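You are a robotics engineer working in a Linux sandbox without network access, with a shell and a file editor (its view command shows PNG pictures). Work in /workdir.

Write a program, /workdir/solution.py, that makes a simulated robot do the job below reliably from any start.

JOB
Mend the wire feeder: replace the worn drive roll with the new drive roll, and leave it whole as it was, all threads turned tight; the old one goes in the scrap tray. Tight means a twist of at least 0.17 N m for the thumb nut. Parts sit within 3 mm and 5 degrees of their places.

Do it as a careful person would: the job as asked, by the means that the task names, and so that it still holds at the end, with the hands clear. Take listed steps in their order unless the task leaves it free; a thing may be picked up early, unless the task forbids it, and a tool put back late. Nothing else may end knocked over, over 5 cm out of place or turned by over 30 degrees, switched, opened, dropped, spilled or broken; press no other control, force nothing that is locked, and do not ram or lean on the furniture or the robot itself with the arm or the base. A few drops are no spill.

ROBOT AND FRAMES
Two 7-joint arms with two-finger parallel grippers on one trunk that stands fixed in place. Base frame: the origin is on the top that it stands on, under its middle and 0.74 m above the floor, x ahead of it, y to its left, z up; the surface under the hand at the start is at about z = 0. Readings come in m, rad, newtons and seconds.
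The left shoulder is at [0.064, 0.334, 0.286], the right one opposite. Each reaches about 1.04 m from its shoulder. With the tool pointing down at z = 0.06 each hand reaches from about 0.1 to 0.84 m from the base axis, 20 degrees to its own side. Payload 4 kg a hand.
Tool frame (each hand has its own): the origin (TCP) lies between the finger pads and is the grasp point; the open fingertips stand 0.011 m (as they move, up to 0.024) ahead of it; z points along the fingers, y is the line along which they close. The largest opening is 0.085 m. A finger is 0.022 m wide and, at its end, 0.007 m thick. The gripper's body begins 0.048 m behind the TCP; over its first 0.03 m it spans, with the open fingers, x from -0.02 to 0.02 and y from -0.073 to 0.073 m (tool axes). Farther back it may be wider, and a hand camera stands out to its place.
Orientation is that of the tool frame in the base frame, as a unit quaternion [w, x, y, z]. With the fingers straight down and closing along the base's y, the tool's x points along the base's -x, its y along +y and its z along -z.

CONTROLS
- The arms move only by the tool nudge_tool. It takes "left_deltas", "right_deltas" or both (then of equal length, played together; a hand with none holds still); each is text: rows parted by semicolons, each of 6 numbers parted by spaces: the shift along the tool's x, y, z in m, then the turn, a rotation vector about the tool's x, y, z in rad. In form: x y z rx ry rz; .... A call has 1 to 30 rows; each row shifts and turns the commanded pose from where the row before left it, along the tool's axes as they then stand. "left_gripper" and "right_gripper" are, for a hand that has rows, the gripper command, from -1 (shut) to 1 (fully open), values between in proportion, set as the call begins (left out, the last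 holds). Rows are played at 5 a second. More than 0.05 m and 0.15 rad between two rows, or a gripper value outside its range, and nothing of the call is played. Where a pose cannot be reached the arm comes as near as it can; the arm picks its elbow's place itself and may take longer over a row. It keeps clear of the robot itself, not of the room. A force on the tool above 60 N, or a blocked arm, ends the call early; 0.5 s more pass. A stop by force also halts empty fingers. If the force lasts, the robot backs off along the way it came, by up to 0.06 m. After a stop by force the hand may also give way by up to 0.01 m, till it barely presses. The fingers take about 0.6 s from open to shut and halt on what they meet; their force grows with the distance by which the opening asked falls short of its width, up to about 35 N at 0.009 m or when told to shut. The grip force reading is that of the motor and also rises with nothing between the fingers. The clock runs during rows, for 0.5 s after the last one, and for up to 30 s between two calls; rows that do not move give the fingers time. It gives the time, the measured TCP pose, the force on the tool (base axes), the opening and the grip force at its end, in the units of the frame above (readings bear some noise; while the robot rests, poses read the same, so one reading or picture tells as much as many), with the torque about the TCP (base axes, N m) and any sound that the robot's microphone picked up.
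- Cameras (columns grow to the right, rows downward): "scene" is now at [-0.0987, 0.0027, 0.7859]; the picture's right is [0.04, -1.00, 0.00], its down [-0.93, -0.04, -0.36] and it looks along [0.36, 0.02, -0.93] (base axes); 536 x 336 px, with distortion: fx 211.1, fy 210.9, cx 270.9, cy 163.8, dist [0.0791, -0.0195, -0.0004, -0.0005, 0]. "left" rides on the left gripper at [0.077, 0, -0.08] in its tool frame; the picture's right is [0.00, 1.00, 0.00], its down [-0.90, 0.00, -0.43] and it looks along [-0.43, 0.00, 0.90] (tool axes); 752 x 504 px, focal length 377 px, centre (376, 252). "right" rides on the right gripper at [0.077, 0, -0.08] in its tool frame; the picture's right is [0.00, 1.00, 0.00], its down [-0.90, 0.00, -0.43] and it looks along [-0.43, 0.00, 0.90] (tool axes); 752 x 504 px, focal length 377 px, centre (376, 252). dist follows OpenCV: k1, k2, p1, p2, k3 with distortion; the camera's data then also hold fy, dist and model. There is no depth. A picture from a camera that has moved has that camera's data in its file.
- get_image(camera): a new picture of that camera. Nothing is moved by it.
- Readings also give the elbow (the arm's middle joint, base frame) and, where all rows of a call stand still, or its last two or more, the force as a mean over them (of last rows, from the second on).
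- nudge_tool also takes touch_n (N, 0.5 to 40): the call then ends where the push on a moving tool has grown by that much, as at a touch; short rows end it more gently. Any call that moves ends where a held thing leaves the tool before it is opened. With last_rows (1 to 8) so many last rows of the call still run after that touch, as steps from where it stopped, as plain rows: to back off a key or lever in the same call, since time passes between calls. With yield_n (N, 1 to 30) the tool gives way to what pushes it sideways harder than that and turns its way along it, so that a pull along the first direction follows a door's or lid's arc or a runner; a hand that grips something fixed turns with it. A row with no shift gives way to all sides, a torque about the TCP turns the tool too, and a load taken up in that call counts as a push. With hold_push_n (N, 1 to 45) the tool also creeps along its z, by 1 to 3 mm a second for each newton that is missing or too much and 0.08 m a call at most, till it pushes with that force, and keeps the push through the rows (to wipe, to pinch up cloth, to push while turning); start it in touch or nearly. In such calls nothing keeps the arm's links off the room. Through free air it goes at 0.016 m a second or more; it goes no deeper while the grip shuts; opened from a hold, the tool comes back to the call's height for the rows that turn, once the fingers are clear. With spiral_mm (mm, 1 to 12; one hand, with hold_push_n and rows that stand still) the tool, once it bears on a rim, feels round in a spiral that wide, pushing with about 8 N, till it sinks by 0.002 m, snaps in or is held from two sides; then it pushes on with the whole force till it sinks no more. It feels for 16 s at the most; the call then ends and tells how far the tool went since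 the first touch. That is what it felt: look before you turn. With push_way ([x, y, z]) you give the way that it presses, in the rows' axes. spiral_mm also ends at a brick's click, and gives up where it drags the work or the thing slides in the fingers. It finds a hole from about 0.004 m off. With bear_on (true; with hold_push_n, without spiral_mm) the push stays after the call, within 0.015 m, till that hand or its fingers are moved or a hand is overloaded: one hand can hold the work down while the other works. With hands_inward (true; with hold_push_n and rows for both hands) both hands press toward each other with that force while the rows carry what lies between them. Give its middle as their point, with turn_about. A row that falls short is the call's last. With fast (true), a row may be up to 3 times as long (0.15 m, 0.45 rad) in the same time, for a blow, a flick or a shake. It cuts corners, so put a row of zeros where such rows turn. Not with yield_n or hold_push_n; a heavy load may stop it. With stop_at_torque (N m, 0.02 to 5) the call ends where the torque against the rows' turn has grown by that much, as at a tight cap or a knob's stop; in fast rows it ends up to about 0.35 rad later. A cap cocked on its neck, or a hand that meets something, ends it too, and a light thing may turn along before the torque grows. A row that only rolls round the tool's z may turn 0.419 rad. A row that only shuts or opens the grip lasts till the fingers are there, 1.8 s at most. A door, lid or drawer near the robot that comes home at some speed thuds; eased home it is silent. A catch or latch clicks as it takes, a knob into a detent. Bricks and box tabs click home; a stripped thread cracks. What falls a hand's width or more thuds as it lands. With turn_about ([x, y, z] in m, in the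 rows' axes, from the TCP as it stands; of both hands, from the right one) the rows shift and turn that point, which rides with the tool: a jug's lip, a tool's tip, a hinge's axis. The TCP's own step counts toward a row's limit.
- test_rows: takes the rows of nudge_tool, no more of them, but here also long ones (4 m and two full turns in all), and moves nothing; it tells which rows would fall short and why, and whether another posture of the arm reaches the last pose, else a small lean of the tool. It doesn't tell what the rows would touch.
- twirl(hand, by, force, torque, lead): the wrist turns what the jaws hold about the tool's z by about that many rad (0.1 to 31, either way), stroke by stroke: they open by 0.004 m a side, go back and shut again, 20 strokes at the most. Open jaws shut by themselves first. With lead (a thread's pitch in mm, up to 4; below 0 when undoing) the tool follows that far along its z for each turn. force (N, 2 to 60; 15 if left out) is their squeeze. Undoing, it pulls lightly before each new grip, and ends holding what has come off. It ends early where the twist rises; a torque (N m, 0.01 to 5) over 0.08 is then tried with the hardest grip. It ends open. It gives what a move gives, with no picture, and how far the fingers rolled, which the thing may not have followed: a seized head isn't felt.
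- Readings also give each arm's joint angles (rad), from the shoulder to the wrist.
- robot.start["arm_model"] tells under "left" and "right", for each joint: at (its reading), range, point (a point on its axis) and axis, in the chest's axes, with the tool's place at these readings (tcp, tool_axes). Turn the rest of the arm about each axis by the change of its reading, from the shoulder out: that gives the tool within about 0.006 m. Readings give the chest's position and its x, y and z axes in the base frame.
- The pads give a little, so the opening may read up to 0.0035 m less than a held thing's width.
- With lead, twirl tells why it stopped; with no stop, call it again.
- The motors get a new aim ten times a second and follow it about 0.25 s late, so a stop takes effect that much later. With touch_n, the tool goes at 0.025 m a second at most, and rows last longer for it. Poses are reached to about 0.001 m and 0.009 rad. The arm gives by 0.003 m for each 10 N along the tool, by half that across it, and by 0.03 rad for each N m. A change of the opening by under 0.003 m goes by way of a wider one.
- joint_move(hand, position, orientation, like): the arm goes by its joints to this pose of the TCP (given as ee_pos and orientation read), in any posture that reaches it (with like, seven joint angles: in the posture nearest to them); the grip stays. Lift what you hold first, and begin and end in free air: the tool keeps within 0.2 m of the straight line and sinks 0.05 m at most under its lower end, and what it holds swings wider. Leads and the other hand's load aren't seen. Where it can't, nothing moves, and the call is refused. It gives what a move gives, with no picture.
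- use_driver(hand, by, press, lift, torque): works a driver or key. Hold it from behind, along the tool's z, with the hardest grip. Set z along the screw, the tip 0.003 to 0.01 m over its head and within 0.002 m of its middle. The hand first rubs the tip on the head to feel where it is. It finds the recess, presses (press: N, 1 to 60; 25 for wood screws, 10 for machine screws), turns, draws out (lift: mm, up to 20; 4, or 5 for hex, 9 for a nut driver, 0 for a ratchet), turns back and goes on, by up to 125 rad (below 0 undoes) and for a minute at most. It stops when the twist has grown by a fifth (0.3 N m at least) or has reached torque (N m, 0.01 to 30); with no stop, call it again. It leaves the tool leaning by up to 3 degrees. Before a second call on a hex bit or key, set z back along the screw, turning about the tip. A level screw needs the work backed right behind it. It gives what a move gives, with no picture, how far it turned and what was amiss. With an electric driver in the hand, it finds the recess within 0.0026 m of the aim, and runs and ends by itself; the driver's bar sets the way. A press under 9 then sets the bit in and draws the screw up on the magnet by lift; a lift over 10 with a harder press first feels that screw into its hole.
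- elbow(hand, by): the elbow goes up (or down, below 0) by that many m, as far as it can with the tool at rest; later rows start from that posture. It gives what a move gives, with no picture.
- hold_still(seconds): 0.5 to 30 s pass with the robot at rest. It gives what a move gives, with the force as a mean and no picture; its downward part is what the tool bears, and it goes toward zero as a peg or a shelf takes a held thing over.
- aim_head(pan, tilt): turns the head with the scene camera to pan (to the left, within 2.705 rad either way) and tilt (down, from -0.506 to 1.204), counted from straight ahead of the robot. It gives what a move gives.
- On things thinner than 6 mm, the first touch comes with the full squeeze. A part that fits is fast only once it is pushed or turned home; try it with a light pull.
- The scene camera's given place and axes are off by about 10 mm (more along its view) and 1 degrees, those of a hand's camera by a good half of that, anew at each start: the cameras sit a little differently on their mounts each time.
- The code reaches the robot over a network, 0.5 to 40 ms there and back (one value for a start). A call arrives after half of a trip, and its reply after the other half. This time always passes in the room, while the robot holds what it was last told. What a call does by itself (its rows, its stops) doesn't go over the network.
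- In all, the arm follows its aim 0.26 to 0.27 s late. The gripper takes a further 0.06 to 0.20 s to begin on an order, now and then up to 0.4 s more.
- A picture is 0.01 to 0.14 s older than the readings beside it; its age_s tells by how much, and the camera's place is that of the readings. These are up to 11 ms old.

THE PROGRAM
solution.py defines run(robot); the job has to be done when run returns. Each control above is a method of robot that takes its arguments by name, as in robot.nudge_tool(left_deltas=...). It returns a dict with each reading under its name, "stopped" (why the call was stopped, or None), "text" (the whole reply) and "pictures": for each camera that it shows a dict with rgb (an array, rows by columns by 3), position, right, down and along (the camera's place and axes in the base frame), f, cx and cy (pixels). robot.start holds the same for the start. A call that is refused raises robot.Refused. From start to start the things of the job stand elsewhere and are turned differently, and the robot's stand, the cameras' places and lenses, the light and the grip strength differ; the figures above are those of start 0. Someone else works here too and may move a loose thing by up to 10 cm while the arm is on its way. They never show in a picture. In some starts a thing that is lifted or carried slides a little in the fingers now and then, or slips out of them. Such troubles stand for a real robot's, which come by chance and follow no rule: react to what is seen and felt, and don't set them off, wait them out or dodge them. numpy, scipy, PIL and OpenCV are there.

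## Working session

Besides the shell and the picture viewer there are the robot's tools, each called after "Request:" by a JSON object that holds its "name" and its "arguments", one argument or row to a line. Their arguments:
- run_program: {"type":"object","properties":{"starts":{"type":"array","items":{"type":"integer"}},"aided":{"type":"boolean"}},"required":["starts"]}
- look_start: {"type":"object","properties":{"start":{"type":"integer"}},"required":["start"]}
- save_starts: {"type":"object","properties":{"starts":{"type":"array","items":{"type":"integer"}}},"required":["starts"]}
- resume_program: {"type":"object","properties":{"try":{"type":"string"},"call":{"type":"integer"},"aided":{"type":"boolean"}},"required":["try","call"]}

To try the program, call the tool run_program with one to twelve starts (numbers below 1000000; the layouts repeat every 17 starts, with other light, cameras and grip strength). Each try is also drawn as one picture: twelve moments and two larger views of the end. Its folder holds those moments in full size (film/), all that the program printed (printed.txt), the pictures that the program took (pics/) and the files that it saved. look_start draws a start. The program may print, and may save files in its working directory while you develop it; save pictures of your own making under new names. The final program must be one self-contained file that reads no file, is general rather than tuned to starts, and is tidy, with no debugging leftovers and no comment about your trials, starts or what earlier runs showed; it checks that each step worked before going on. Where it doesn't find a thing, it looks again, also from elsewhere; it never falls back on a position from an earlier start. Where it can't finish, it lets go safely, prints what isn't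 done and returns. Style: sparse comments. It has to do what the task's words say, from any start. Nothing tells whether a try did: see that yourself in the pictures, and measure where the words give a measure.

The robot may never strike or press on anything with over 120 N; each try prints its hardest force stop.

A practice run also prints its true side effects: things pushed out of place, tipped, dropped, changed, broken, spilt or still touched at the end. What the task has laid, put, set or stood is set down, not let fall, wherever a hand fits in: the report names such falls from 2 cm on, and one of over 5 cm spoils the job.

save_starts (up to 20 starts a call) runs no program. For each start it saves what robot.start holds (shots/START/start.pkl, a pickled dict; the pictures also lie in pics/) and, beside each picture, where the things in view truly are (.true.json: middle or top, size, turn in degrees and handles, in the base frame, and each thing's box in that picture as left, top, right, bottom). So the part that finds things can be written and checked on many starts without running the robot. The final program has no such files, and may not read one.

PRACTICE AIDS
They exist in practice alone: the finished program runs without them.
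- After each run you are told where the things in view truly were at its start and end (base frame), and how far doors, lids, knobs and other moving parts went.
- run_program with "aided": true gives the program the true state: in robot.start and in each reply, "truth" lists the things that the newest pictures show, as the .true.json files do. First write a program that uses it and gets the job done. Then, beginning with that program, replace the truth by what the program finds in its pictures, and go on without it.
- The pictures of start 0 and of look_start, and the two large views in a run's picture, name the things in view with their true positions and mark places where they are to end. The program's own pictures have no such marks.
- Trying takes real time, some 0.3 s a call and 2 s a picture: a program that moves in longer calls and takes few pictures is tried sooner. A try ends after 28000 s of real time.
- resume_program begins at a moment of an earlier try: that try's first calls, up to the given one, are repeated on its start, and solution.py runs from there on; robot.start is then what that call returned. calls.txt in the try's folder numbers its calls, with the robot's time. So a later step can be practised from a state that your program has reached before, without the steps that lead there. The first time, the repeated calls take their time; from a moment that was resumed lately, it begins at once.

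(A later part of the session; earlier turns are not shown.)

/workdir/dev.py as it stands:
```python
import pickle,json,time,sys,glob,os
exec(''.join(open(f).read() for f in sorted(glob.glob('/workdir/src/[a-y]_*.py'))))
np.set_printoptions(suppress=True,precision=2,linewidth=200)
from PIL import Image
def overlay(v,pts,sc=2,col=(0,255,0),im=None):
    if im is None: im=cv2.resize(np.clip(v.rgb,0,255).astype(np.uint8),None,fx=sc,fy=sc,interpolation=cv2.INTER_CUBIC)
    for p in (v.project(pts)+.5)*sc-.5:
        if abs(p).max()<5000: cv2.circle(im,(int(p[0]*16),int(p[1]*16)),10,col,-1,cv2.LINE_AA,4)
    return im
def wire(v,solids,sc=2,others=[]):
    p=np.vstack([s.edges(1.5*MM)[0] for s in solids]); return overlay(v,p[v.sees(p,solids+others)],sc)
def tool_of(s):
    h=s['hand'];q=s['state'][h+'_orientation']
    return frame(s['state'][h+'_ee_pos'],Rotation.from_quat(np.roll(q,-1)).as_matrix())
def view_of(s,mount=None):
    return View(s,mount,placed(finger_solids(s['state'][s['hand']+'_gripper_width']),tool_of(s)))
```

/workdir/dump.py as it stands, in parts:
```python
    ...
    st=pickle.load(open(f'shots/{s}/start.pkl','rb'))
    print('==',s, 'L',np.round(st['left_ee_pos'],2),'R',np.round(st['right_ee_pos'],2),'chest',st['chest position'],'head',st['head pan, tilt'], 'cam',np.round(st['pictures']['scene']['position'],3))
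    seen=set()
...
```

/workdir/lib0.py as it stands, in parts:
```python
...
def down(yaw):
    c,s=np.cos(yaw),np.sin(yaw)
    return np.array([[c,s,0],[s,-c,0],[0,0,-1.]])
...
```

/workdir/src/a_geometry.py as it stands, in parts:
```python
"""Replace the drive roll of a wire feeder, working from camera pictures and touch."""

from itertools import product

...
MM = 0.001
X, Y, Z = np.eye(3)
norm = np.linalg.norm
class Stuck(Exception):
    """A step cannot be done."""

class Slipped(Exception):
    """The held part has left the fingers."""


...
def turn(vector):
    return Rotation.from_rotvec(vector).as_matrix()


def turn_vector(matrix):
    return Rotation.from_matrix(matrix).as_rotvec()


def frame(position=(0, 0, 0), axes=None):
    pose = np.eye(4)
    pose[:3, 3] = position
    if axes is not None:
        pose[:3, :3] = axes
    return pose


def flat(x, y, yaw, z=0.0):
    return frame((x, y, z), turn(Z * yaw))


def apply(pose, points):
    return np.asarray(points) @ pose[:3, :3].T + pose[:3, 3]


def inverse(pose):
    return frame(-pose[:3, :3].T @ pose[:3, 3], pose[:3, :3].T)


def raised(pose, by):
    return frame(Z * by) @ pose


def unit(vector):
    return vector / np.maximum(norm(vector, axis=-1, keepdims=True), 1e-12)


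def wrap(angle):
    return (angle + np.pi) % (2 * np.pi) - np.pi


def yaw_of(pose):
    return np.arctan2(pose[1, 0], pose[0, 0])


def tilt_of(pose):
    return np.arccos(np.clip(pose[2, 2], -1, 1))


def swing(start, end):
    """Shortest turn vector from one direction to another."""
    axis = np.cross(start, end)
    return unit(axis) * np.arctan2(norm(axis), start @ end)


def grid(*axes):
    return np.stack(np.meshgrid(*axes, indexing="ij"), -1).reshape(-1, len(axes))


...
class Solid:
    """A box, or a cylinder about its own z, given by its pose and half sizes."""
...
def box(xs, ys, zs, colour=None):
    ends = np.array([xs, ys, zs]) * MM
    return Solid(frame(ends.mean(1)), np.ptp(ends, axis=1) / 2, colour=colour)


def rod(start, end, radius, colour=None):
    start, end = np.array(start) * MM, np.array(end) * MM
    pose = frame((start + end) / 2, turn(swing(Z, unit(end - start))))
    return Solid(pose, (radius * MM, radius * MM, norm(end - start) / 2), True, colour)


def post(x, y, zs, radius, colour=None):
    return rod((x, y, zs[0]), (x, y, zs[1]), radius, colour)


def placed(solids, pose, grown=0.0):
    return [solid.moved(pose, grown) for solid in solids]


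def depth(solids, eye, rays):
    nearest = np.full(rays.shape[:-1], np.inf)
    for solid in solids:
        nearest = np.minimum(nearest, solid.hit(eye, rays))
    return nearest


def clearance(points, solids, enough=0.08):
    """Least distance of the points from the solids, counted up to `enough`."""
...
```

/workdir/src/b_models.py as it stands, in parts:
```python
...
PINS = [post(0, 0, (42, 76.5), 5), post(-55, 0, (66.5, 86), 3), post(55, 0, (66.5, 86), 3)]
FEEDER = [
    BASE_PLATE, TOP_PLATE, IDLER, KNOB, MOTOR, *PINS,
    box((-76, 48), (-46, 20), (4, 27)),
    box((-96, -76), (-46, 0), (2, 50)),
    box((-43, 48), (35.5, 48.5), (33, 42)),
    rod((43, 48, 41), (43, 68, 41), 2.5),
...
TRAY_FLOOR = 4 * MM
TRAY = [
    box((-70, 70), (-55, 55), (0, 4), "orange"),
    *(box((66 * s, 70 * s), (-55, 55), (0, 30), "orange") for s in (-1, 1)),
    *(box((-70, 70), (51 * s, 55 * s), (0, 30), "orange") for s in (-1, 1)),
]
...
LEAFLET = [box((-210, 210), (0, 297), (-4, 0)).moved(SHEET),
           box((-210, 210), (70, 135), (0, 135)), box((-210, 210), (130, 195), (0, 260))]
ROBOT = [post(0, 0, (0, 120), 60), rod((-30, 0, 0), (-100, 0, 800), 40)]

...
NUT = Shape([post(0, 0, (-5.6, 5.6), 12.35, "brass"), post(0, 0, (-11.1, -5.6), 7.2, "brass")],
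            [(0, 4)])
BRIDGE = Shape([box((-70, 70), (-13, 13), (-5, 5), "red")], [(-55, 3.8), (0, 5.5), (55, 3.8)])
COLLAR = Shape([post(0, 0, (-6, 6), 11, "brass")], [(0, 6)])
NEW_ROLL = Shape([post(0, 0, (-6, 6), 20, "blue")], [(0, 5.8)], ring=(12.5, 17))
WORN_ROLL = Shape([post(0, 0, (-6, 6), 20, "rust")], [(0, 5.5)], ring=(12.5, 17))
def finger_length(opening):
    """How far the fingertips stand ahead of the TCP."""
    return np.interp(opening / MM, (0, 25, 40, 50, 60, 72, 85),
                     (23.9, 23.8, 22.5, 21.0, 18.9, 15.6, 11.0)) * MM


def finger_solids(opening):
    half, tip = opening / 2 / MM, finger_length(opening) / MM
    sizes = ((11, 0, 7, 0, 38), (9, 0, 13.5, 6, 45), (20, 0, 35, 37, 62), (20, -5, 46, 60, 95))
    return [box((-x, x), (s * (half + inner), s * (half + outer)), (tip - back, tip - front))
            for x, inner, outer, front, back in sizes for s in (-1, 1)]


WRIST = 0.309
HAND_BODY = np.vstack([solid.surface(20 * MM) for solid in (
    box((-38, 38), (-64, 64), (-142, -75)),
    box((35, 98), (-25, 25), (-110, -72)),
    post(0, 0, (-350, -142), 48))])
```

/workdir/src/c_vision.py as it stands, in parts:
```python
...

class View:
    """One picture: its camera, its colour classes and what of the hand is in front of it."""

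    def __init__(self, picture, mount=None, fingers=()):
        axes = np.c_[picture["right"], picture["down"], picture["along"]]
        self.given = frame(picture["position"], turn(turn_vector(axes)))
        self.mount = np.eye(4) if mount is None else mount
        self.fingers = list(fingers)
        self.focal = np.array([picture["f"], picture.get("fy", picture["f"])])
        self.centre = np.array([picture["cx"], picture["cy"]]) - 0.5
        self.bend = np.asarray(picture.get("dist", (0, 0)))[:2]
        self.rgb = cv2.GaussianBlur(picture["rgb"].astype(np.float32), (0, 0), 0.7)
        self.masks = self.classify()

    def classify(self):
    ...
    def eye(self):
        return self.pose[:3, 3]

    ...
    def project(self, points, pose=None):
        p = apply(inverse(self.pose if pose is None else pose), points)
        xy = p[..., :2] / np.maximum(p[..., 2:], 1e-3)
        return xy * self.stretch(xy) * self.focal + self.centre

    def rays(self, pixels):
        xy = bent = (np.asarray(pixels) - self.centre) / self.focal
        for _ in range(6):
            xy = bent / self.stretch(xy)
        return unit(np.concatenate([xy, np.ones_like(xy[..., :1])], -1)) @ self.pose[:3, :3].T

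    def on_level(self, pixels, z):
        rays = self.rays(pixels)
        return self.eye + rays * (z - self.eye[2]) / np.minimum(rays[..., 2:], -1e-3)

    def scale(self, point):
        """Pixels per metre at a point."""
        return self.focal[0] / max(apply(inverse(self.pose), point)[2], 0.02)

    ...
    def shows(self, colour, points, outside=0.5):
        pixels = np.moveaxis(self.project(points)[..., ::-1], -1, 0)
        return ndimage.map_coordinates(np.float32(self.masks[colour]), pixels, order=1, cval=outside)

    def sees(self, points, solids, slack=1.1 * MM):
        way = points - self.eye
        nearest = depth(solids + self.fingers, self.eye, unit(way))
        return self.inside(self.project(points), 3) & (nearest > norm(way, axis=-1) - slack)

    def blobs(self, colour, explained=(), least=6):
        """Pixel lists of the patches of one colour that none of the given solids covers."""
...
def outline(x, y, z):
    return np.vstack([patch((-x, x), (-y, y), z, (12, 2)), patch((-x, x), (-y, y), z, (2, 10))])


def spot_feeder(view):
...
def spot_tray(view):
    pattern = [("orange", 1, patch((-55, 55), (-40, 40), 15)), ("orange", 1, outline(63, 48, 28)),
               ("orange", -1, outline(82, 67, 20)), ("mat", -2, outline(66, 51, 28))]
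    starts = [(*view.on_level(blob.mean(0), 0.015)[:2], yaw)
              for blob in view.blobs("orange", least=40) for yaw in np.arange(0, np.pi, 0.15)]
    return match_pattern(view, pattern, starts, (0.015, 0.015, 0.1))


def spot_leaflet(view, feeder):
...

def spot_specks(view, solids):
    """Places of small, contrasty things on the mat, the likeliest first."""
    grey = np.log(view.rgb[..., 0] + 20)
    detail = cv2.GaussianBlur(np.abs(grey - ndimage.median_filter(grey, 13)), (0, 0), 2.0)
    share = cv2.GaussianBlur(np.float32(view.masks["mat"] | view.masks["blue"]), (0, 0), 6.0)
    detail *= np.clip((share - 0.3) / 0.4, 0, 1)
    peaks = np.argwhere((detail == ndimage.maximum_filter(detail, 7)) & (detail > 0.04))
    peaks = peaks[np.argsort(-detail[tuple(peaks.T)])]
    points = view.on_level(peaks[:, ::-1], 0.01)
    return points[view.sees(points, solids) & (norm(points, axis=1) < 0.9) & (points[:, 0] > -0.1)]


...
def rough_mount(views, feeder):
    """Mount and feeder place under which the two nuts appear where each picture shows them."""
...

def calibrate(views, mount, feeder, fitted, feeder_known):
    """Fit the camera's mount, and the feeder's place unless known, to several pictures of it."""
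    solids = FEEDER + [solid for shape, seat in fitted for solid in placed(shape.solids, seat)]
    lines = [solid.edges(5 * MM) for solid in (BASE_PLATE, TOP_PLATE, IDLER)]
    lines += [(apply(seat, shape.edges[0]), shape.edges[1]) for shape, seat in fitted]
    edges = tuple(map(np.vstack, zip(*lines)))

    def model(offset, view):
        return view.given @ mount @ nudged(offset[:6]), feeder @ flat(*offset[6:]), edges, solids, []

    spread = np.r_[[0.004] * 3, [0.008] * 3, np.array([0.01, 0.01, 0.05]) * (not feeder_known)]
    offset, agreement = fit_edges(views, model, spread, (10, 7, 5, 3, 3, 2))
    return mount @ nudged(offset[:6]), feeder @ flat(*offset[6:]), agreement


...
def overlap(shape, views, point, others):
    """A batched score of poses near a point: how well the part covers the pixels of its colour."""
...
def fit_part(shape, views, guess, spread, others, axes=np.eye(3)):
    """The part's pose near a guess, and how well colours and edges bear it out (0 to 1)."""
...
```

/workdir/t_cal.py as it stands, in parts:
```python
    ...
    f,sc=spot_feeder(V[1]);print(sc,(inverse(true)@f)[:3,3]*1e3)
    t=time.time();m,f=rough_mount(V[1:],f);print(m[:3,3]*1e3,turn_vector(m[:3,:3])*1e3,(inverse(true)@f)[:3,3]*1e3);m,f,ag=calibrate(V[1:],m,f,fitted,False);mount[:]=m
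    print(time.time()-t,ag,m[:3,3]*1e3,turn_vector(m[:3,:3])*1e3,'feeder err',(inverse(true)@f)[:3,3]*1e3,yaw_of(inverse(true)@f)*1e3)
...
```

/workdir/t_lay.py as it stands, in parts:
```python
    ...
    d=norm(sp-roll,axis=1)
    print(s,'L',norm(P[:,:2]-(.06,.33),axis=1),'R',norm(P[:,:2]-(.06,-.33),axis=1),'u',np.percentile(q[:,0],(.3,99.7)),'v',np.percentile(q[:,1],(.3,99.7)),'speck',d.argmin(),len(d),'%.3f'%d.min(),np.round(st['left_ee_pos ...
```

```bash
cd /workdir && python3 - <<'EOF'
s=open('src/c_vision.py').read()
s=s.replace('''class View:
    """One picture: its camera, its colour classes and what of the hand is in front of it."""

    def __init__(self, picture, mount=None, fingers=()):
        axes = np.c_[picture["right"], picture["down"], picture["along"]]
        self.given = frame(picture["position"], turn(turn_vector(axes)))
''','''def camera_pose(picture):
    axes = np.c_[picture["right"], picture["down"], picture["along"]]
    return frame(picture["position"], turn(turn_vector(axes)))


class View:
    """One picture: its camera, its colour classes and what of the hand is in front of it."""

    def __init__(self, picture, mount=None, fingers=()):
        self.given = camera_pose(picture)
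''')
s=s.replace('''def spot_specks(''','''def spot_wall(view, feeder):
    """The wall stands along the mat's far edge, behind the feeder."""
    pixels = np.argwhere(ndimage.binary_opening(view.masks["mat"], iterations=2))[:, ::-1]
    back = apply(inverse(feeder), view.on_level(pixels, 0))[:, 1]
    counts, limits = np.histogram(back, np.arange(0.2, 2, 0.01))
    return feeder @ frame(Y * (limits[np.argmax(counts < 10)] - 0.01))


def spot_specks(''')
open('src/c_vision.py','w').write(s)
s=open('src/a_geometry.py').read()
s=s.replace('''class Slipped(Exception):
    """The held part has left the fingers."""
''','''class Slipped(Stuck):
    """The held part has left the fingers."""
''')
s=s.replace('''def unit(vector):''','''def backed(pose, by):
    return pose @ frame(-Z * by)


def apart(pose, other):
    return norm(pose[:3, 3] - other[:3, 3])


def unit(vector):''')
open('src/a_geometry.py','w').write(s)
s=open('src/b_models.py').read()
s=s.replace('''ROBOT = [post(0, 0, (0, 120), 60), rod((-30, 0, 0), (-100, 0, 800), 40)]''','''WALL = [box((-1500, 1500), (0, 500), (-100, 1500))]
TABLE = box((-2000, 2000), (-2000, 2000), (-500, 0))
MAST = [post(0, 0, (0, 20), 75), post(0, 0, (0, 130), 55), rod((0, 0, 100), (-95, 0, 650), 32)]''')
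open('src/b_models.py','w').write(s)
EOF
cat > src/d_arm.py <<'EOF'
# ---------------------------------------------------------------- arm

FULL_OPENING = 0.085
ROLL_STEP = 0.22


def pointing_down(yaw):
    return turn(Z * yaw) @ np.diag([1.0, -1.0, -1.0])


def between(start, end, step):
    """Evenly spaced poses on the straight way from one pose to another, without the first."""
    shift, twist = end[:3, 3] - start[:3, 3], turn_vector(start[:3, :3].T @ end[:3, :3])
    count = max(1, np.ceil(norm(shift) / step), np.ceil(norm(twist) / 0.12))
    return [frame(start[:3, 3] + shift * t, start[:3, :3] @ turn(twist * t))
            for t in np.arange(1, count + 1) / count]


def hand_points(opening):
    steps = np.repeat((3, 4, 12, 16), 2) * MM
    return np.vstack([HAND_BODY, *map(Solid.surface, finger_solids(opening), steps)])


class Arm:
    """One arm: its readings, its reach and its moves. `aim` tracks the commanded tool pose."""

    def __init__(self, robot, side):
        self.robot, self.side, self.reply = robot, side, robot.start
        model = robot.start["arm_model"][side]
        joints = np.add(model["point"], robot.start["chest position"])
        self.shoulder = np.r_[joints[0, :2], joints[1, 2]]
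        self.upper, self.fore = norm(joints[3] - joints[1]), norm(joints[5] - joints[3])
        self.roll_sense = np.sign(np.dot(model["axis"][6], self.pose[:3, 2]))
        self.aim = self.pose
        self.camera = inverse(self.pose) @ camera_pose(robot.start["pictures"][side])
        self.mount = np.eye(4)

    def reading(self, name):
        return np.array(self.reply[f"{self.side}_{name}"])

    @property
    def pose(self):
        axes = Rotation.from_quat(np.roll(self.reading("orientation"), -1)).as_matrix()
        return frame(self.reading("ee_pos"), axes)

    @property
    def opening(self):
        return float(self.reading("gripper_width"))

    def solids(self):
        joints = np.array([self.shoulder - Z * 0.17, self.shoulder, self.reading("elbow"),
                           backed(self.pose, WRIST)[:3, 3], self.pose[:3, 3]]) / MM
        return [rod(start, end, 52) for start, end in zip(joints, joints[1:])]

    def posture(self, pose):
        """A pose as the wrist's bearing and radius, and the tool's height, lean and twist."""
        lean = swing(-Z, pose[:3, 2])
        x, y, _ = pose[:3, 3] - WRIST * pose[:3, 2] - self.shoulder
        bearing = np.arctan2(y, x)
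        twist = wrap(yaw_of(turn(-lean) @ pose[:3, :3]) - bearing)
        return np.array([bearing, np.hypot(x, y), pose[2, 3], *lean[:2], twist])

    def pose_in(self, posture):
        bearing, radius, height, *lean, twist = posture
        axes = turn((*lean, 0)) @ pointing_down(bearing + twist)
        x, y, _ = self.shoulder + radius * turn(Z * bearing)[:, 0] + WRIST * axes[:, 2]
        return frame((x, y, height), axes)

    def leaning(self, point, angle):
        """The turn that tips a hanging tool's fingers away from the shoulder."""
        return turn(unit(np.cross(point - self.shoulder, Z)) * angle)

    def bones(self, pose):
        """Elbow and wrist for a tool pose, with the elbow as high as it goes."""
        wrist = pose[:3, 3] - WRIST * pose[:3, 2]
        span, way = norm(wrist - self.shoulder), unit(wrist - self.shoulder)
        along = (self.upper ** 2 - self.fore ** 2 + span ** 2) / (2 * span)
        out = np.sqrt(max(self.upper ** 2 - along ** 2, 0))
        return self.shoulder + way * along + unit(Z - way[2] * way) * out, wrist

    def strain(self, pose):
        """How near the pose brings the arm to its limits; infinite beyond them."""
        bearing, radius, _, *lean, twist = self.posture(pose)
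        elbow, wrist = self.bones(pose)
        bend = np.arccos(np.clip(unit(wrist - elbow) @ pose[:3, 2], -1, 1))
        shares = np.abs([(norm(wrist - self.shoulder) - 0.487) / 0.227, twist / 2.5, bend / 1.95,
                         bearing / 2.5, norm(lean) / 1.02, 0.15 / max(radius, MM),
                         0.3 / max(bend, MM)])
        return (shares ** 4).sum() if shares.max() < 1 else np.inf

    def effort(self, pose):
        change = np.abs(self.posture(pose) - self.posture(self.aim))
        return self.strain(pose) + change @ (0.2, 0.5, 0.5, 0.3, 0.3, 0.12)

    def room(self, pose, points, solids):
        """Least distance of the arm, and of the given points of its hand, from the solids."""
        elbow, wrist = self.bones(pose)
        links = np.vstack([np.linspace(self.shoulder, elbow, 9)[3:], np.linspace(elbow, wrist, 9)])
        return min(clearance(apply(pose, points), solids, 0.03), clearance(links, solids, 0.09) - 0.06)

    def can_follow(self, poses):
        poses = poses[::-(len(poses) // 30 + 1)][::-1]
        try:
            return "every row is in reach" in self.robot.test_rows(**self.rows(poses))["text"]
        except self.robot.Refused:
            return False

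    def sweep(self, start, end):
        """Poses from one posture to another, two for each row, with a pause at the end."""
        coarse = [self.pose_in(posture) for posture in np.linspace(start, end, 9)]
        pace = max(max(apart(a, b) / 0.04, norm(turn_vector(a[:3, :3].T @ b[:3, :3])) / 0.14)
                   for a, b in zip(coarse, coarse[1:]))
        postures = np.linspace(start, end, 2 * int(np.ceil(8 * pace)) + 1)
        return [self.pose_in(posture) for posture in (*postures[1:], end, end)] if pace > 1e-3 else []

    def route(self, target, points, solids):
        """The lowest way to the target that keeps the hand clear of the solids, or None."""
        ends = [(pose, self.room(pose, points, solids)) for pose in (self.aim, target)]
        start, end = self.posture(self.aim), self.posture(target)
        twist = -self.roll_sense * self.reading("joint angles")[6]
        start[5] = twist + wrap(start[5] - twist)

        def is_clear(pose):
            needed = min(0.022, *(room + 0.25 * max(apart(pose, at) - 0.03, 0) for at, room in ends))
            return self.room(pose, points, solids) > needed - 2 * MM

        def above(posture, level):
            farthest = np.sqrt(0.714 ** 2 - (level + WRIST - self.shoulder[2]) ** 2)
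            return np.r_[posture[0], min(posture[1], farthest), level, posture[3:]]

        levels = np.arange(max(start[2], end[2]), 0.46, 0.025)
        for stops in [[]] + [[above(start, level), above(end, level)] for level in levels]:
            corners = [start, *stops, end]
            poses = [pose for a, b in zip(corners, corners[1:]) for pose in self.sweep(a, b)]
            if all(map(is_clear, poses)):
                return poses[1::2] + [target]
        return None

    def rows(self, poses):
        steps = [inverse(a) @ b for a, b in zip([self.aim] + poses, poses)]
        rows = [" ".join(f"{x:.6f}" for x in (*step[:3, 3], *turn_vector(step[:3, :3])))
                for step in steps]
        return {f"{self.side}_deltas": "; ".join(rows)}

    def play(self, poses, opening=None, **options):
        """Run through the poses; False if the move ended early."""
        if opening is not None:
            options[f"{self.side}_gripper"] = float(min(2 * opening / FULL_OPENING - 1, 1))
            poses = [self.aim] + poses
        for first in range(0, len(poses), 30):
            batch = poses[first:first + 30]
            self.reply = self.robot.nudge_tool(**self.rows(batch), **options)
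            self.aim = batch[-1]
            stopped = self.reply["stopped"] or ""
            if stopped or any("out of reach" in key for key in self.reply):
                self.aim = self.pose
                if "left the tool" in stopped:
                    raise Slipped("a part slipped out of the fingers")
                return False
        return True

    def grip(self, opening):
        self.play([self.aim], opening)

    def go(self, poses, tolerance=np.inf):
        """Move through free air, then make up for a miss larger than the tolerance."""
        target = poses[-1]
        for _ in range(3):
            if not self.play(poses + [target]) and apart(self.pose, target) > 5 * MM:
                raise Stuck("the arm did not get to its place")
            self.aim = self.pose
            if apart(self.aim, target) < tolerance:
                return
            poses = between(self.aim, target, 0.02)

    def line(self, target, tolerance=np.inf):
        self.go(between(self.aim, target, 0.016), tolerance)

    def feel(self, target, force, step=2 * MM):
        """Creep straight toward the target; True if the hand met something on the way."""
        return not self.play(between(self.aim, target, step), touch_n=force)

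    def raise_elbow(self):
        for _ in range(3):
            droop = self.bones(self.pose)[0] - self.reading("elbow")
            if norm(droop) < 0.09:
                return
            try:
                self.reply = self.robot.elbow(hand=self.side, by=float(max(droop[2], 0.02)))
            except self.robot.Refused:
                return
            self.aim = self.pose

    def twist_felt(self, count=4):
        """Mean torque about the vertical over several readings."""
        replies = [self.reply] + [self.robot.hold_still(seconds=0.5) for _ in range(count - 1)]
        return np.mean([reply[f"{self.side}_moment"][2] for reply in replies])

    def look(self):
        picture = self.robot.get_image(camera=self.side)["pictures"][self.side]
        return View(picture, self.mount, placed(finger_solids(self.opening), self.pose))


EOF
cat > t_mast.py <<'EOF'
from dev import *
r='007_start0';S=pickle.load(open(f'runs/{r}/shots.pkl','rb'));m,F=pickle.load(open(f'runs/{r}/mount.pkl','rb'))
S2=pickle.load(open(f'runs/007_start15/shots.pkl','rb'));m2,F2=pickle.load(open(f'runs/007_start15/mount.pkl','rb'))
sol=MAST+[rod((60,y,116),(60,y,286),52) for y in(-330,330)]
ims=[wire(view_of(S[i],m),sol,.88) for i in (0,3,4)]+[wire(view_of(S2[i],m2),sol,.88) for i in (0,1,37)]
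for s in (0,5,12):
    st=pickle.load(open(f'shots/{s}/start.pkl','rb')); ims.append(cv2.resize(wire(View(st['pictures']['scene']),sol,1.3),ims[0].shape[1::-1]))
Image.fromarray(np.vstack([np.hstack(ims[i:i+3]) for i in (0,3,6)])).save('pics/a.png')
EOF
python3 t_mast.py
```

```text
(no output)
```

View /workdir/pics/a.png

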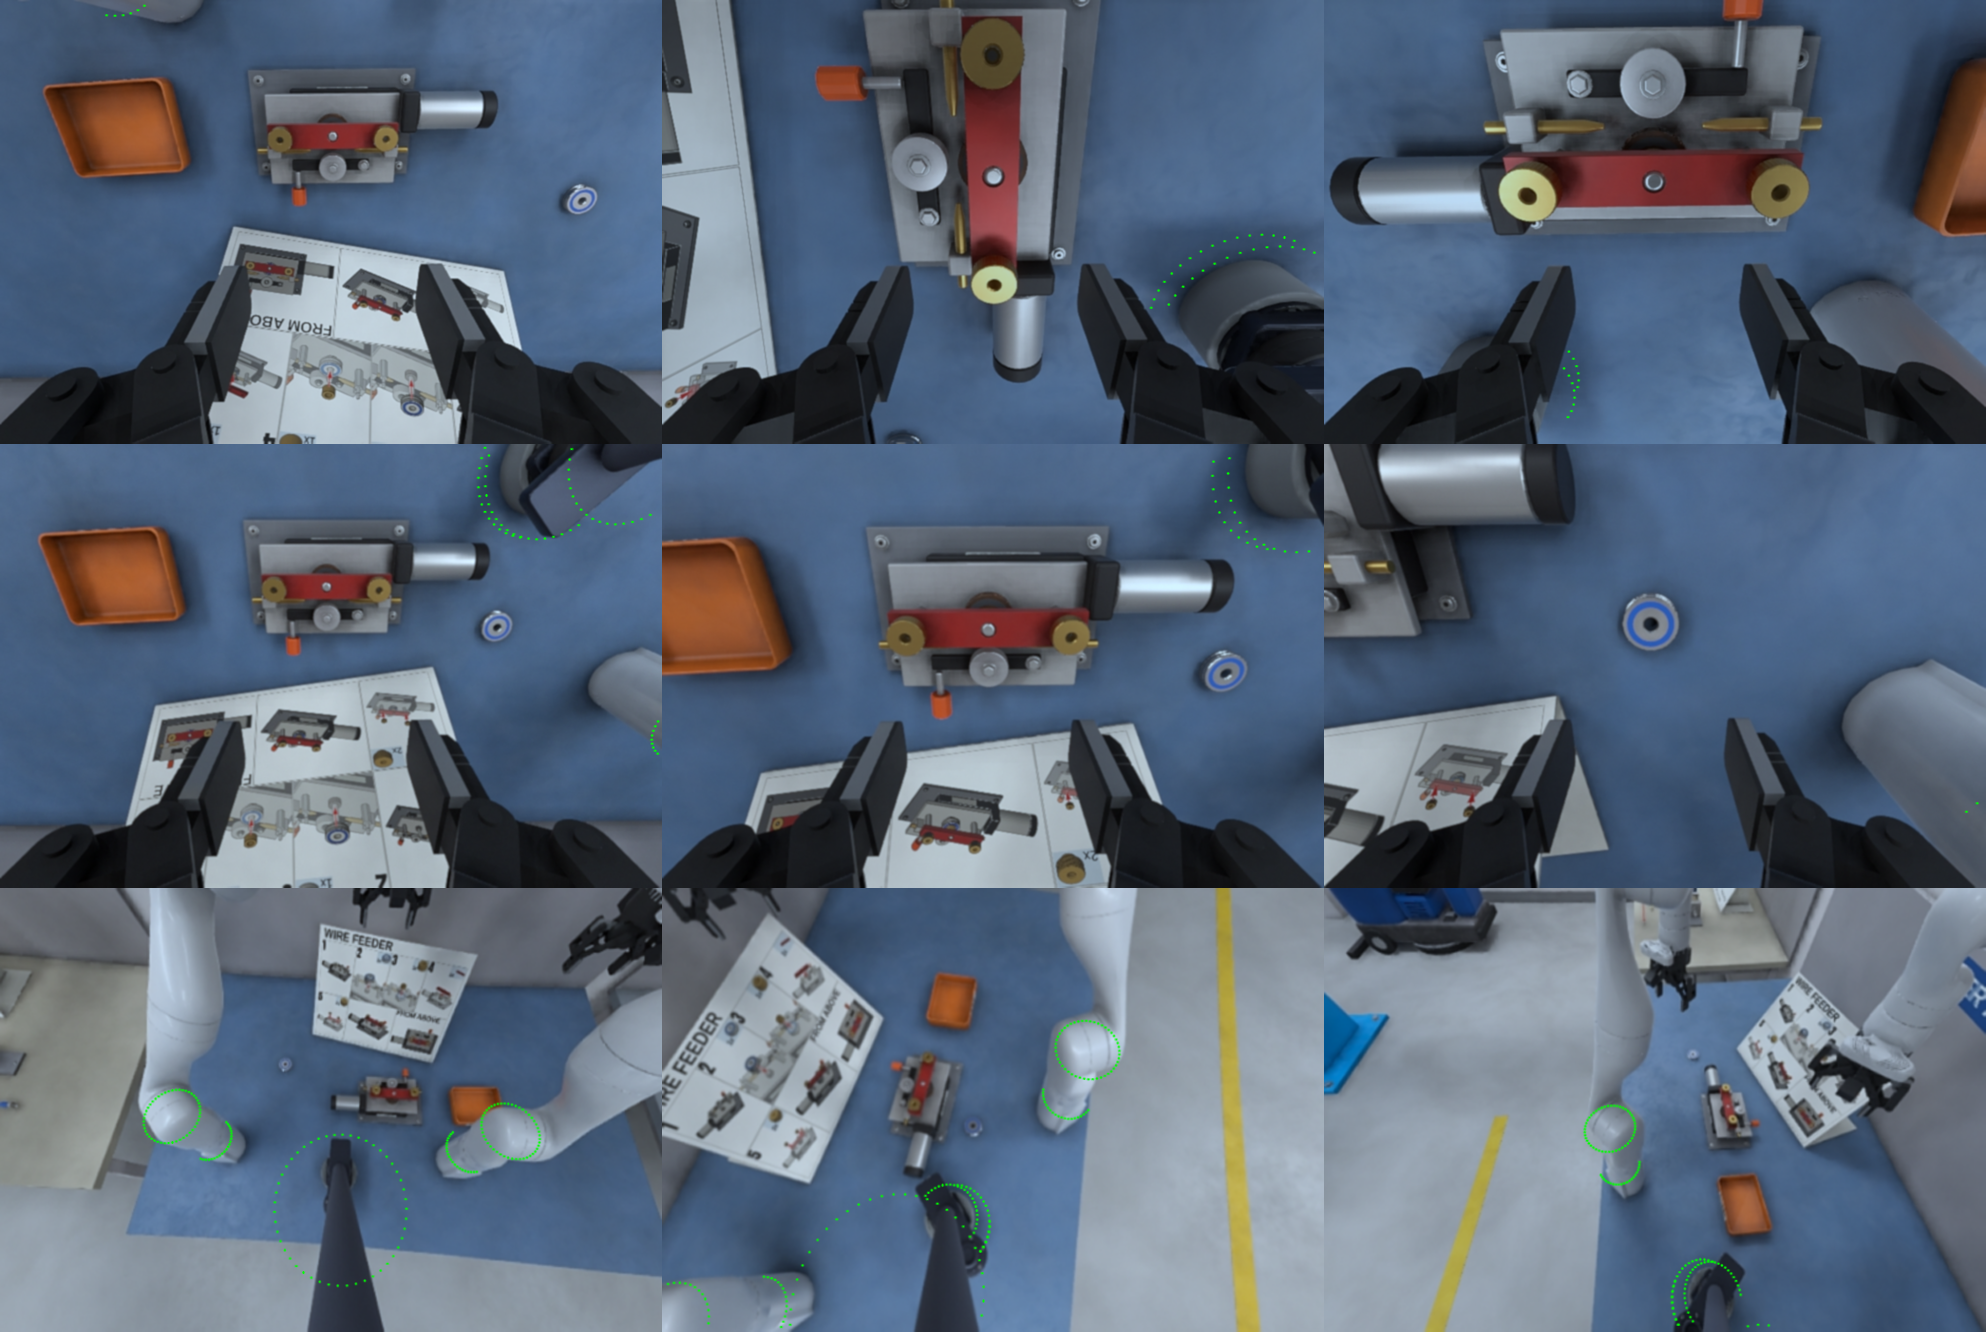

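```bash
cd /workdir && cat > t_m2.py <<'EOF'
from dev import *
S2=pickle.load(open(f'runs/007_start15/shots.pkl','rb'));m2,F2=pickle.load(open(f'runs/007_start15/mount.pkl','rb'))
S=pickle.load(open(f'runs/007_start0/shots.pkl','rb'));m,F=pickle.load(open(f'runs/007_start0/mount.pkl','rb'))
a=view_of(S2[0],m2);b=View(pickle.load(open(f'shots/0/start.pkl','rb'))['pictures']['scene'])
def tri(*l):
    A=sum(np.eye(3)-np.outer(r,r) for e,r in l);B=sum((np.eye(3)-np.outer(r,r))@e for e,r in l);return np.linalg.solve(A,B)*1e3
for p,q in(((547,92),(331,251)),((521,56),(350,251))):
    print(tri((a.eye,a.rays(np.array(p)/.88)),(b.eye,b.rays(np.array(q)/(1.235,1.321)))))
for z in (.1,.15,.2): print(z,a.on_level(np.array([(547,92),(521,56),(615,15)])/.88,z)*1e3)
c=view_of(S[3],m);print(c.on_level(np.array([(1181-662,320),(1210-662,275),(1260-662,262),(1300-662,275)])/.88,0)*1e3)
import glob
best=[]
for s in range(37):
    st=pickle.load(open(f'shots/{s}/start.pkl','rb'))
    for h in('left','right'):
        v=View(st['pictures'][h]);best.append((v.project(np.array([0,0,.15]))[1],s,h))
print(sorted(best)[-3:])
ims=[S2[i]['rgb'] for i in (3,4,9,14,19,20)]
Image.fromarray(np.vstack([np.hstack(ims[i:i+3]) for i in (0,3)])).resize((1692,756)).save('pics/a.png')
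EOF
python3 t_m2.py 2>&1 | grep -v Warn
```

```text
[73.28 19.09 99.71]
[ 75.39 -29.7  104.73]
0.1 [[ 74.15  20.24 100.  ]
 [ 75.41 -24.73 100.  ]
 [ -0.75   5.56 100.  ]]
0.15 [[ 93.9   -4.06 150.  ]
 [ 94.97 -42.4  150.  ]
 [ 30.04 -16.57 150.  ]]
0.2 [[113.64 -28.36 200.  ]
 [114.53 -60.07 200.  ]
 [ 60.83 -38.71 200.  ]]
[[ 43.2   15.61   0.  ]
 [ 30.39 -34.93   0.  ]
 [ -8.61 -48.08   0.  ]
 [-48.29 -34.56   0.  ]]
[(np.float64(-771.5053303154208), 3, 'right'), (np.float64(-764.3541623504233), 1, 'right'), (np.float64(-750.1423231795925), 20, 'right')]
```

View /workdir/pics/a.png

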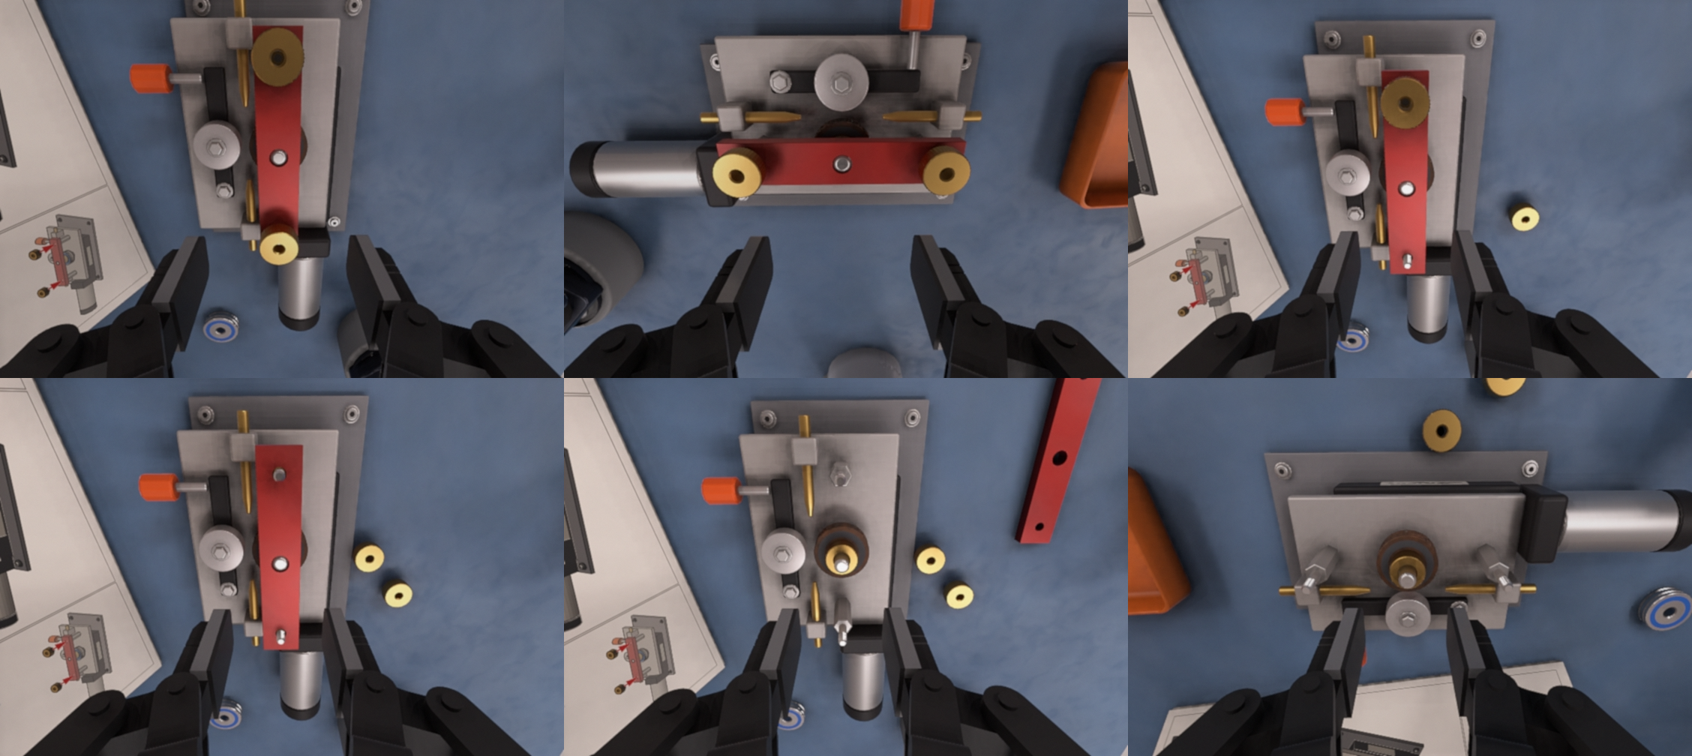

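```bash
cd /workdir && python3 - <<'EOF'
s=open('src/b_models.py').read()
s=s.replace('MAST = [post(0, 0, (0, 20), 75), post(0, 0, (0, 130), 55), rod((0, 0, 100), (-95, 0, 650), 32)]','MAST = [post(0, 0, (0, 70), 50), box((-110, 78), (-26, 26), (0, 107)),\n        rod((5, 0, 100), (-150, 0, 750), 25)]')
open('src/b_models.py','w').write(s)
s=open('src/d_arm.py').read()
s=s.replace('self.shoulder - Z * 0.17, self.shoulder','self.shoulder * (1, 1, 0), self.shoulder')
open('src/d_arm.py','w').write(s)
EOF
cat > src/e_bench.py <<'EOF'
# ---------------------------------------------------------------- the bench

class Part:
    """A loose part: its seat in the feeder's frame, and where it was last seen or left."""

    def __init__(self, name, shape, x, z):
        self.name, self.shape, self.seat = name, shape, frame((x * MM, 0, z * MM))
        self.pose, self.lost = None, True

    def put(self, pose):
        if self.shape.reversible and pose[2, 2] < 0:
            pose = pose @ frame(axes=turn(X * np.pi))
        if self.shape.is_round:
            pose = frame(pose[:3, 3], turn(swing(Z, unit(pose[:3, 2] + 1e-9 * X))))
        self.pose, self.lost = pose, False


class Bench:
    """What is known of the things on the bench, and where bare mat has been seen."""

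    def __init__(self, arms):
        self.arms = arms
        self.feeder = self.tray = self.leaflet = self.wall = None
        self.nuts = [Part("first thumb nut", NUT, 55, 87.6), Part("second thumb nut", NUT, -55, 87.6)]
        self.bridge = Part("bridge", BRIDGE, 0, 71.5)
        self.collar = Part("collar", COLLAR, 0, 60)
        self.worn_roll = Part("worn roll", WORN_ROLL, 0, 48)
        self.new_roll = Part("new roll", NEW_ROLL, 0, 48)
        self.parts = [*self.nuts, self.bridge, self.collar, self.worn_roll, self.new_roll]
        self.cells = grid(np.arange(-10, 90), np.arange(-90, 90), [0]).reshape(100, 180, 3) / 100
        self.bare = np.zeros(self.cells.shape[:2], bool)

    def note(self, view):
        ahead = apply(inverse(view.pose), self.cells)[..., 2] > 0.05
        self.bare |= ahead & (view.shows("mat", self.cells, 0) > 0.9)

    def seat(self, part):
        return self.feeder @ part.seat

    def solids(self, without=None, margin=0.0):
        """All things but the working arm's links; those placed only roughly grow by the margin."""
        working, idle = self.arms
        solids = [TABLE, *MAST, working.solids()[0], *idle.solids(), *placed(FEEDER, self.feeder),
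                  *placed(WALL, self.wall, margin)]
        if self.tray is not None:
            solids += placed(TRAY, self.tray)
        if self.leaflet is not None:
            solids += placed(LEAFLET, self.leaflet, margin)
        for part in self.parts:
            if part is not without and not part.lost:
                solids += placed(part.shape.solids, part.pose)
        return solids

    def free_spots(self, part):
        """Points of the mat with room around them for the part and the fingers."""
        solids = self.solids(part, 20 * MM)[1:]
        spots = self.cells[ndimage.distance_transform_edt(self.bare) / 100 > part.shape.radius + 0.02]
        gaps = np.min([solid.distance(spots + Z * 0.01) for solid in solids], axis=0)
        return spots[gaps > min(part.shape.radius + 0.045, 0.09)]

    def pin_under(self, pose):
        """The pin that a part in this pose sits on, if any."""
        for pin in placed(PINS, self.feeder):
            if norm((pin.pose - pose)[:2, 3]) < 3.5 * MM and tilt_of(pose) < 0.2:
                return pin
        return None

    def in_tray(self, part):
        return (np.abs(apply(inverse(self.tray), part.pose[:3, 3])) < (0.055, 0.04, 0.016)).all()

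    def clues(self, part, view):
        """Places where the picture shows the part's colour and no known thing accounts for it."""
        solids, shape = self.solids(part), part.shape
        explained = placed([solid for solid in solids if solid.colour == shape.colour],
                           np.eye(4), 2 * MM) + view.fingers
        if self.leaflet is not None:
            explained += placed(LEAFLET[:1], self.leaflet)
        points = []
        for blob in view.blobs(shape.colour, explained):
            ray = view.rays(blob.mean(0))
            reach = np.percentile(depth(solids, view.eye, view.rays(blob[::3])).clip(0, 9), 25)
            point = view.eye + ray * (reach - 10 * MM)
            area = len(blob) / view.scale(point) ** 2
            if 40 * MM ** 2 < area < 8 * shape.radius ** 2 and point[2] < 0.12 and norm(point) < 1.0:
                points.append(point)
        return points


EOF
cat > src/f_eyes.py <<'EOF'
# ---------------------------------------------------------------- moving about and looking

SURE, LIKELY = 0.72, 0.55
NEAR = 0.17


def cheapest(options):
    """What follows the cost in each option of finite cost, the cheapest first."""
    return [option[1:] for option in sorted(options, key=lambda option: option[0])
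            if np.isfinite(option[0])]


def nearest(points, point, limit):
    return min((p for p in points if norm(p - point) < limit), key=lambda p: norm(p - point),
               default=None)


def level_spread(shape, shift):
    return shift, shift, 0, 0, 0, 0 if shape.is_round else 12 * shift


def attitudes(shape):
    """Ways in which a part may lie, grouped by how far it is tipped."""
    yaws = np.arange(0, 2 * np.pi, np.pi / 6) if shape.is_round else np.arange(0, np.pi, np.pi / 24)
    tips = (0, 0.7, np.pi / 2) + (np.pi,) * (not shape.reversible)
    return [[turn(Z * yaw) @ turn(X * tip) for yaw in yaws] for tip in tips]


class Finder:
    """Moves the working hand about the bench and finds things with the cameras."""

    def __init__(self, robot):
        self.robot = robot
        self.bench = Bench([Arm(robot, "left"), Arm(robot, "right")])
        self.scene_mount = np.eye(4)
        self.hints = []
        self.held = self.hold = None

    @property
    def arm(self):
        return self.bench.arms[0]

    def obstacles(self, without=None):
        return self.bench.solids(without or self.held, 12 * MM)

    def hand(self, opening=0.0):
        """Points on the hand and on what it holds, in the tool's frame."""
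        points = hand_points(max(opening, self.arm.opening))
        return np.vstack([points, apply(self.hold, self.held.shape.points)]) if self.held else points

    def travel(self, target, onward=(), opening=None):
        """Go to the target if a clear way leads there and the arm can reach the onward poses."""
        arm = self.arm
        arm.raise_elbow()
        route = arm.route(target, self.hand(opening or 0.0), self.obstacles())
        if route is None or not arm.can_follow(route + list(onward)):
            return False
        arm.go(route, opening=opening)
        return True

    def look(self):
        view = self.arm.look()
        self.bench.note(view)
        return view

    def look_at(self, point, distance, unlike=(), part=None):
        """A picture of a point, from another side than the given views; None if out of reach."""
        arm, solids, options = self.arm, self.obstacles(part), []
        used = [unit(view.eye - point) for view in unlike]
        for yaw, lean, side in product(np.arange(12) * np.pi / 6, (0, -0.3, 0.3, 0.6), (0, -0.4, 0.4)):
            axes = arm.leaning(point, lean) @ pointing_down(yaw)
            sight = unit(np.array([side, -0.2 if self.held else -0.05, 1]))
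            pose = frame(point - axes @ apply(arm.camera, sight * distance), axes)
            way = unit(apply(pose, arm.camera[:3, 3]) - point)
            cost = arm.effort(pose) + 3 * abs(lean) + abs(side)
            if np.isfinite(cost):
                cost += 4 * (depth(solids, point + way * 15 * MM, way[None])[0] < distance)
                cost += sum(6 * max(0.7 - norm(way - other), 0) for other in used)
            options.append((cost, pose))
        opening = None if self.held else FULL_OPENING
        points = self.hand(opening or 0.0)
        for pose, in cheapest(options)[:60]:
            if arm.room(pose, points, solids) > 15 * MM and self.travel(pose, opening=opening):
                return self.look()
        return None

    def scene_views(self):
        """Pictures from the head: first as it stands, then turned to either side."""
        pan, tilt = self.robot.start["head pan, tilt"]
        for change in (0, 0.6, -0.6):
            self.robot.aim_head(pan=float(pan + change), tilt=float(min(tilt, 1.2)))
            yield View(self.robot.get_image(camera="scene")["pictures"]["scene"], self.scene_mount)

    def specks(self, view):
        return list(spot_specks(view, placed(self.bench.solids()[1:], np.eye(4), 8 * MM)))

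    def confirm(self, part, view, least=SURE):
        """Check in a picture that the part lies where it is thought to, and refine that place."""
        pose, merit = fit_part(part.shape, [view], part.pose, level_spread(part.shape, 4 * MM),
                               self.bench.solids(part))
        part.lost = merit < least
        if not part.lost:
            part.put(pose)
        return not part.lost

    def fit_lying(self, part, views, point, group, spread, count=2):
        """Fits of the part from the most promising of a group of attitudes."""
        others = self.bench.solids(part)
        starts = np.array([frame(point, axes) for axes in group])
        order = np.argsort(-overlap(part.shape, views, point, others)(starts))
        return [fit_part(part.shape, views, start, spread, others) for start in starts[order[:count]]]

    def examine(self, part, point):
        """Look closely at a clue; True if it is the part, whose pose is then known."""
        shape, views, sightings = part.shape, [], []
        for _ in range(4):
            view = self.look_at(point, NEAR + shape.radius, views, part)
            if view is None:
                return False
            views.append(view)
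            clue = nearest(self.bench.clues(part, view), point, 0.06)
            if clue is None:
                if len(views) - len(sightings) > 1:
                    return False
                continue
            sightings.append((view, unit(clue - view.eye)))
            if len(sightings) == 1:
                point = clue
                on_mat = view.on_level(view.project(clue), shape.foot)
                fits = self.fit_lying(part, [view], on_mat, attitudes(shape)[0],
                                      level_spread(shape, 5 * MM))
                least = 0.8 if clue[2] < 15 * MM else np.inf
            else:
                across = [np.eye(3) - np.outer(ray, ray) for _, ray in sightings]
                point = np.linalg.lstsq(sum(across), sum(
                    plane @ seen.eye for plane, (seen, _) in zip(across, sightings)), rcond=None)[0]
                spread = np.r_[[0.003 + 0.08 * shape.radius] * 3, [0.25] * 3]
                fits = [fit for group in attitudes(shape)
                        for fit in self.fit_lying(part, views, point, group, spread)]
                least = SURE if len(sightings) == 2 else LIKELY
            pose, merit = max(fits, key=lambda fit: fit[1])
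            if merit > least:
                self.settle(part, pose)
                return True
        return False

    def settle(self, part, pose):
        """Take a fitted pose, made level and laid on its support where it nearly is."""
        part.put(pose)
        if tilt_of(part.pose) < (0.1 if part.shape.is_round else 0.05):
            x, y, z = pose[:3, 3]
            levels = np.r_[part.shape.foot + np.array([0, TRAY_FLOOR]), part.seat[2, 3]]
            level = nearest(levels, z, 2.5 * MM)
            part.put(flat(x, y, yaw_of(part.pose), z if level is None else level))

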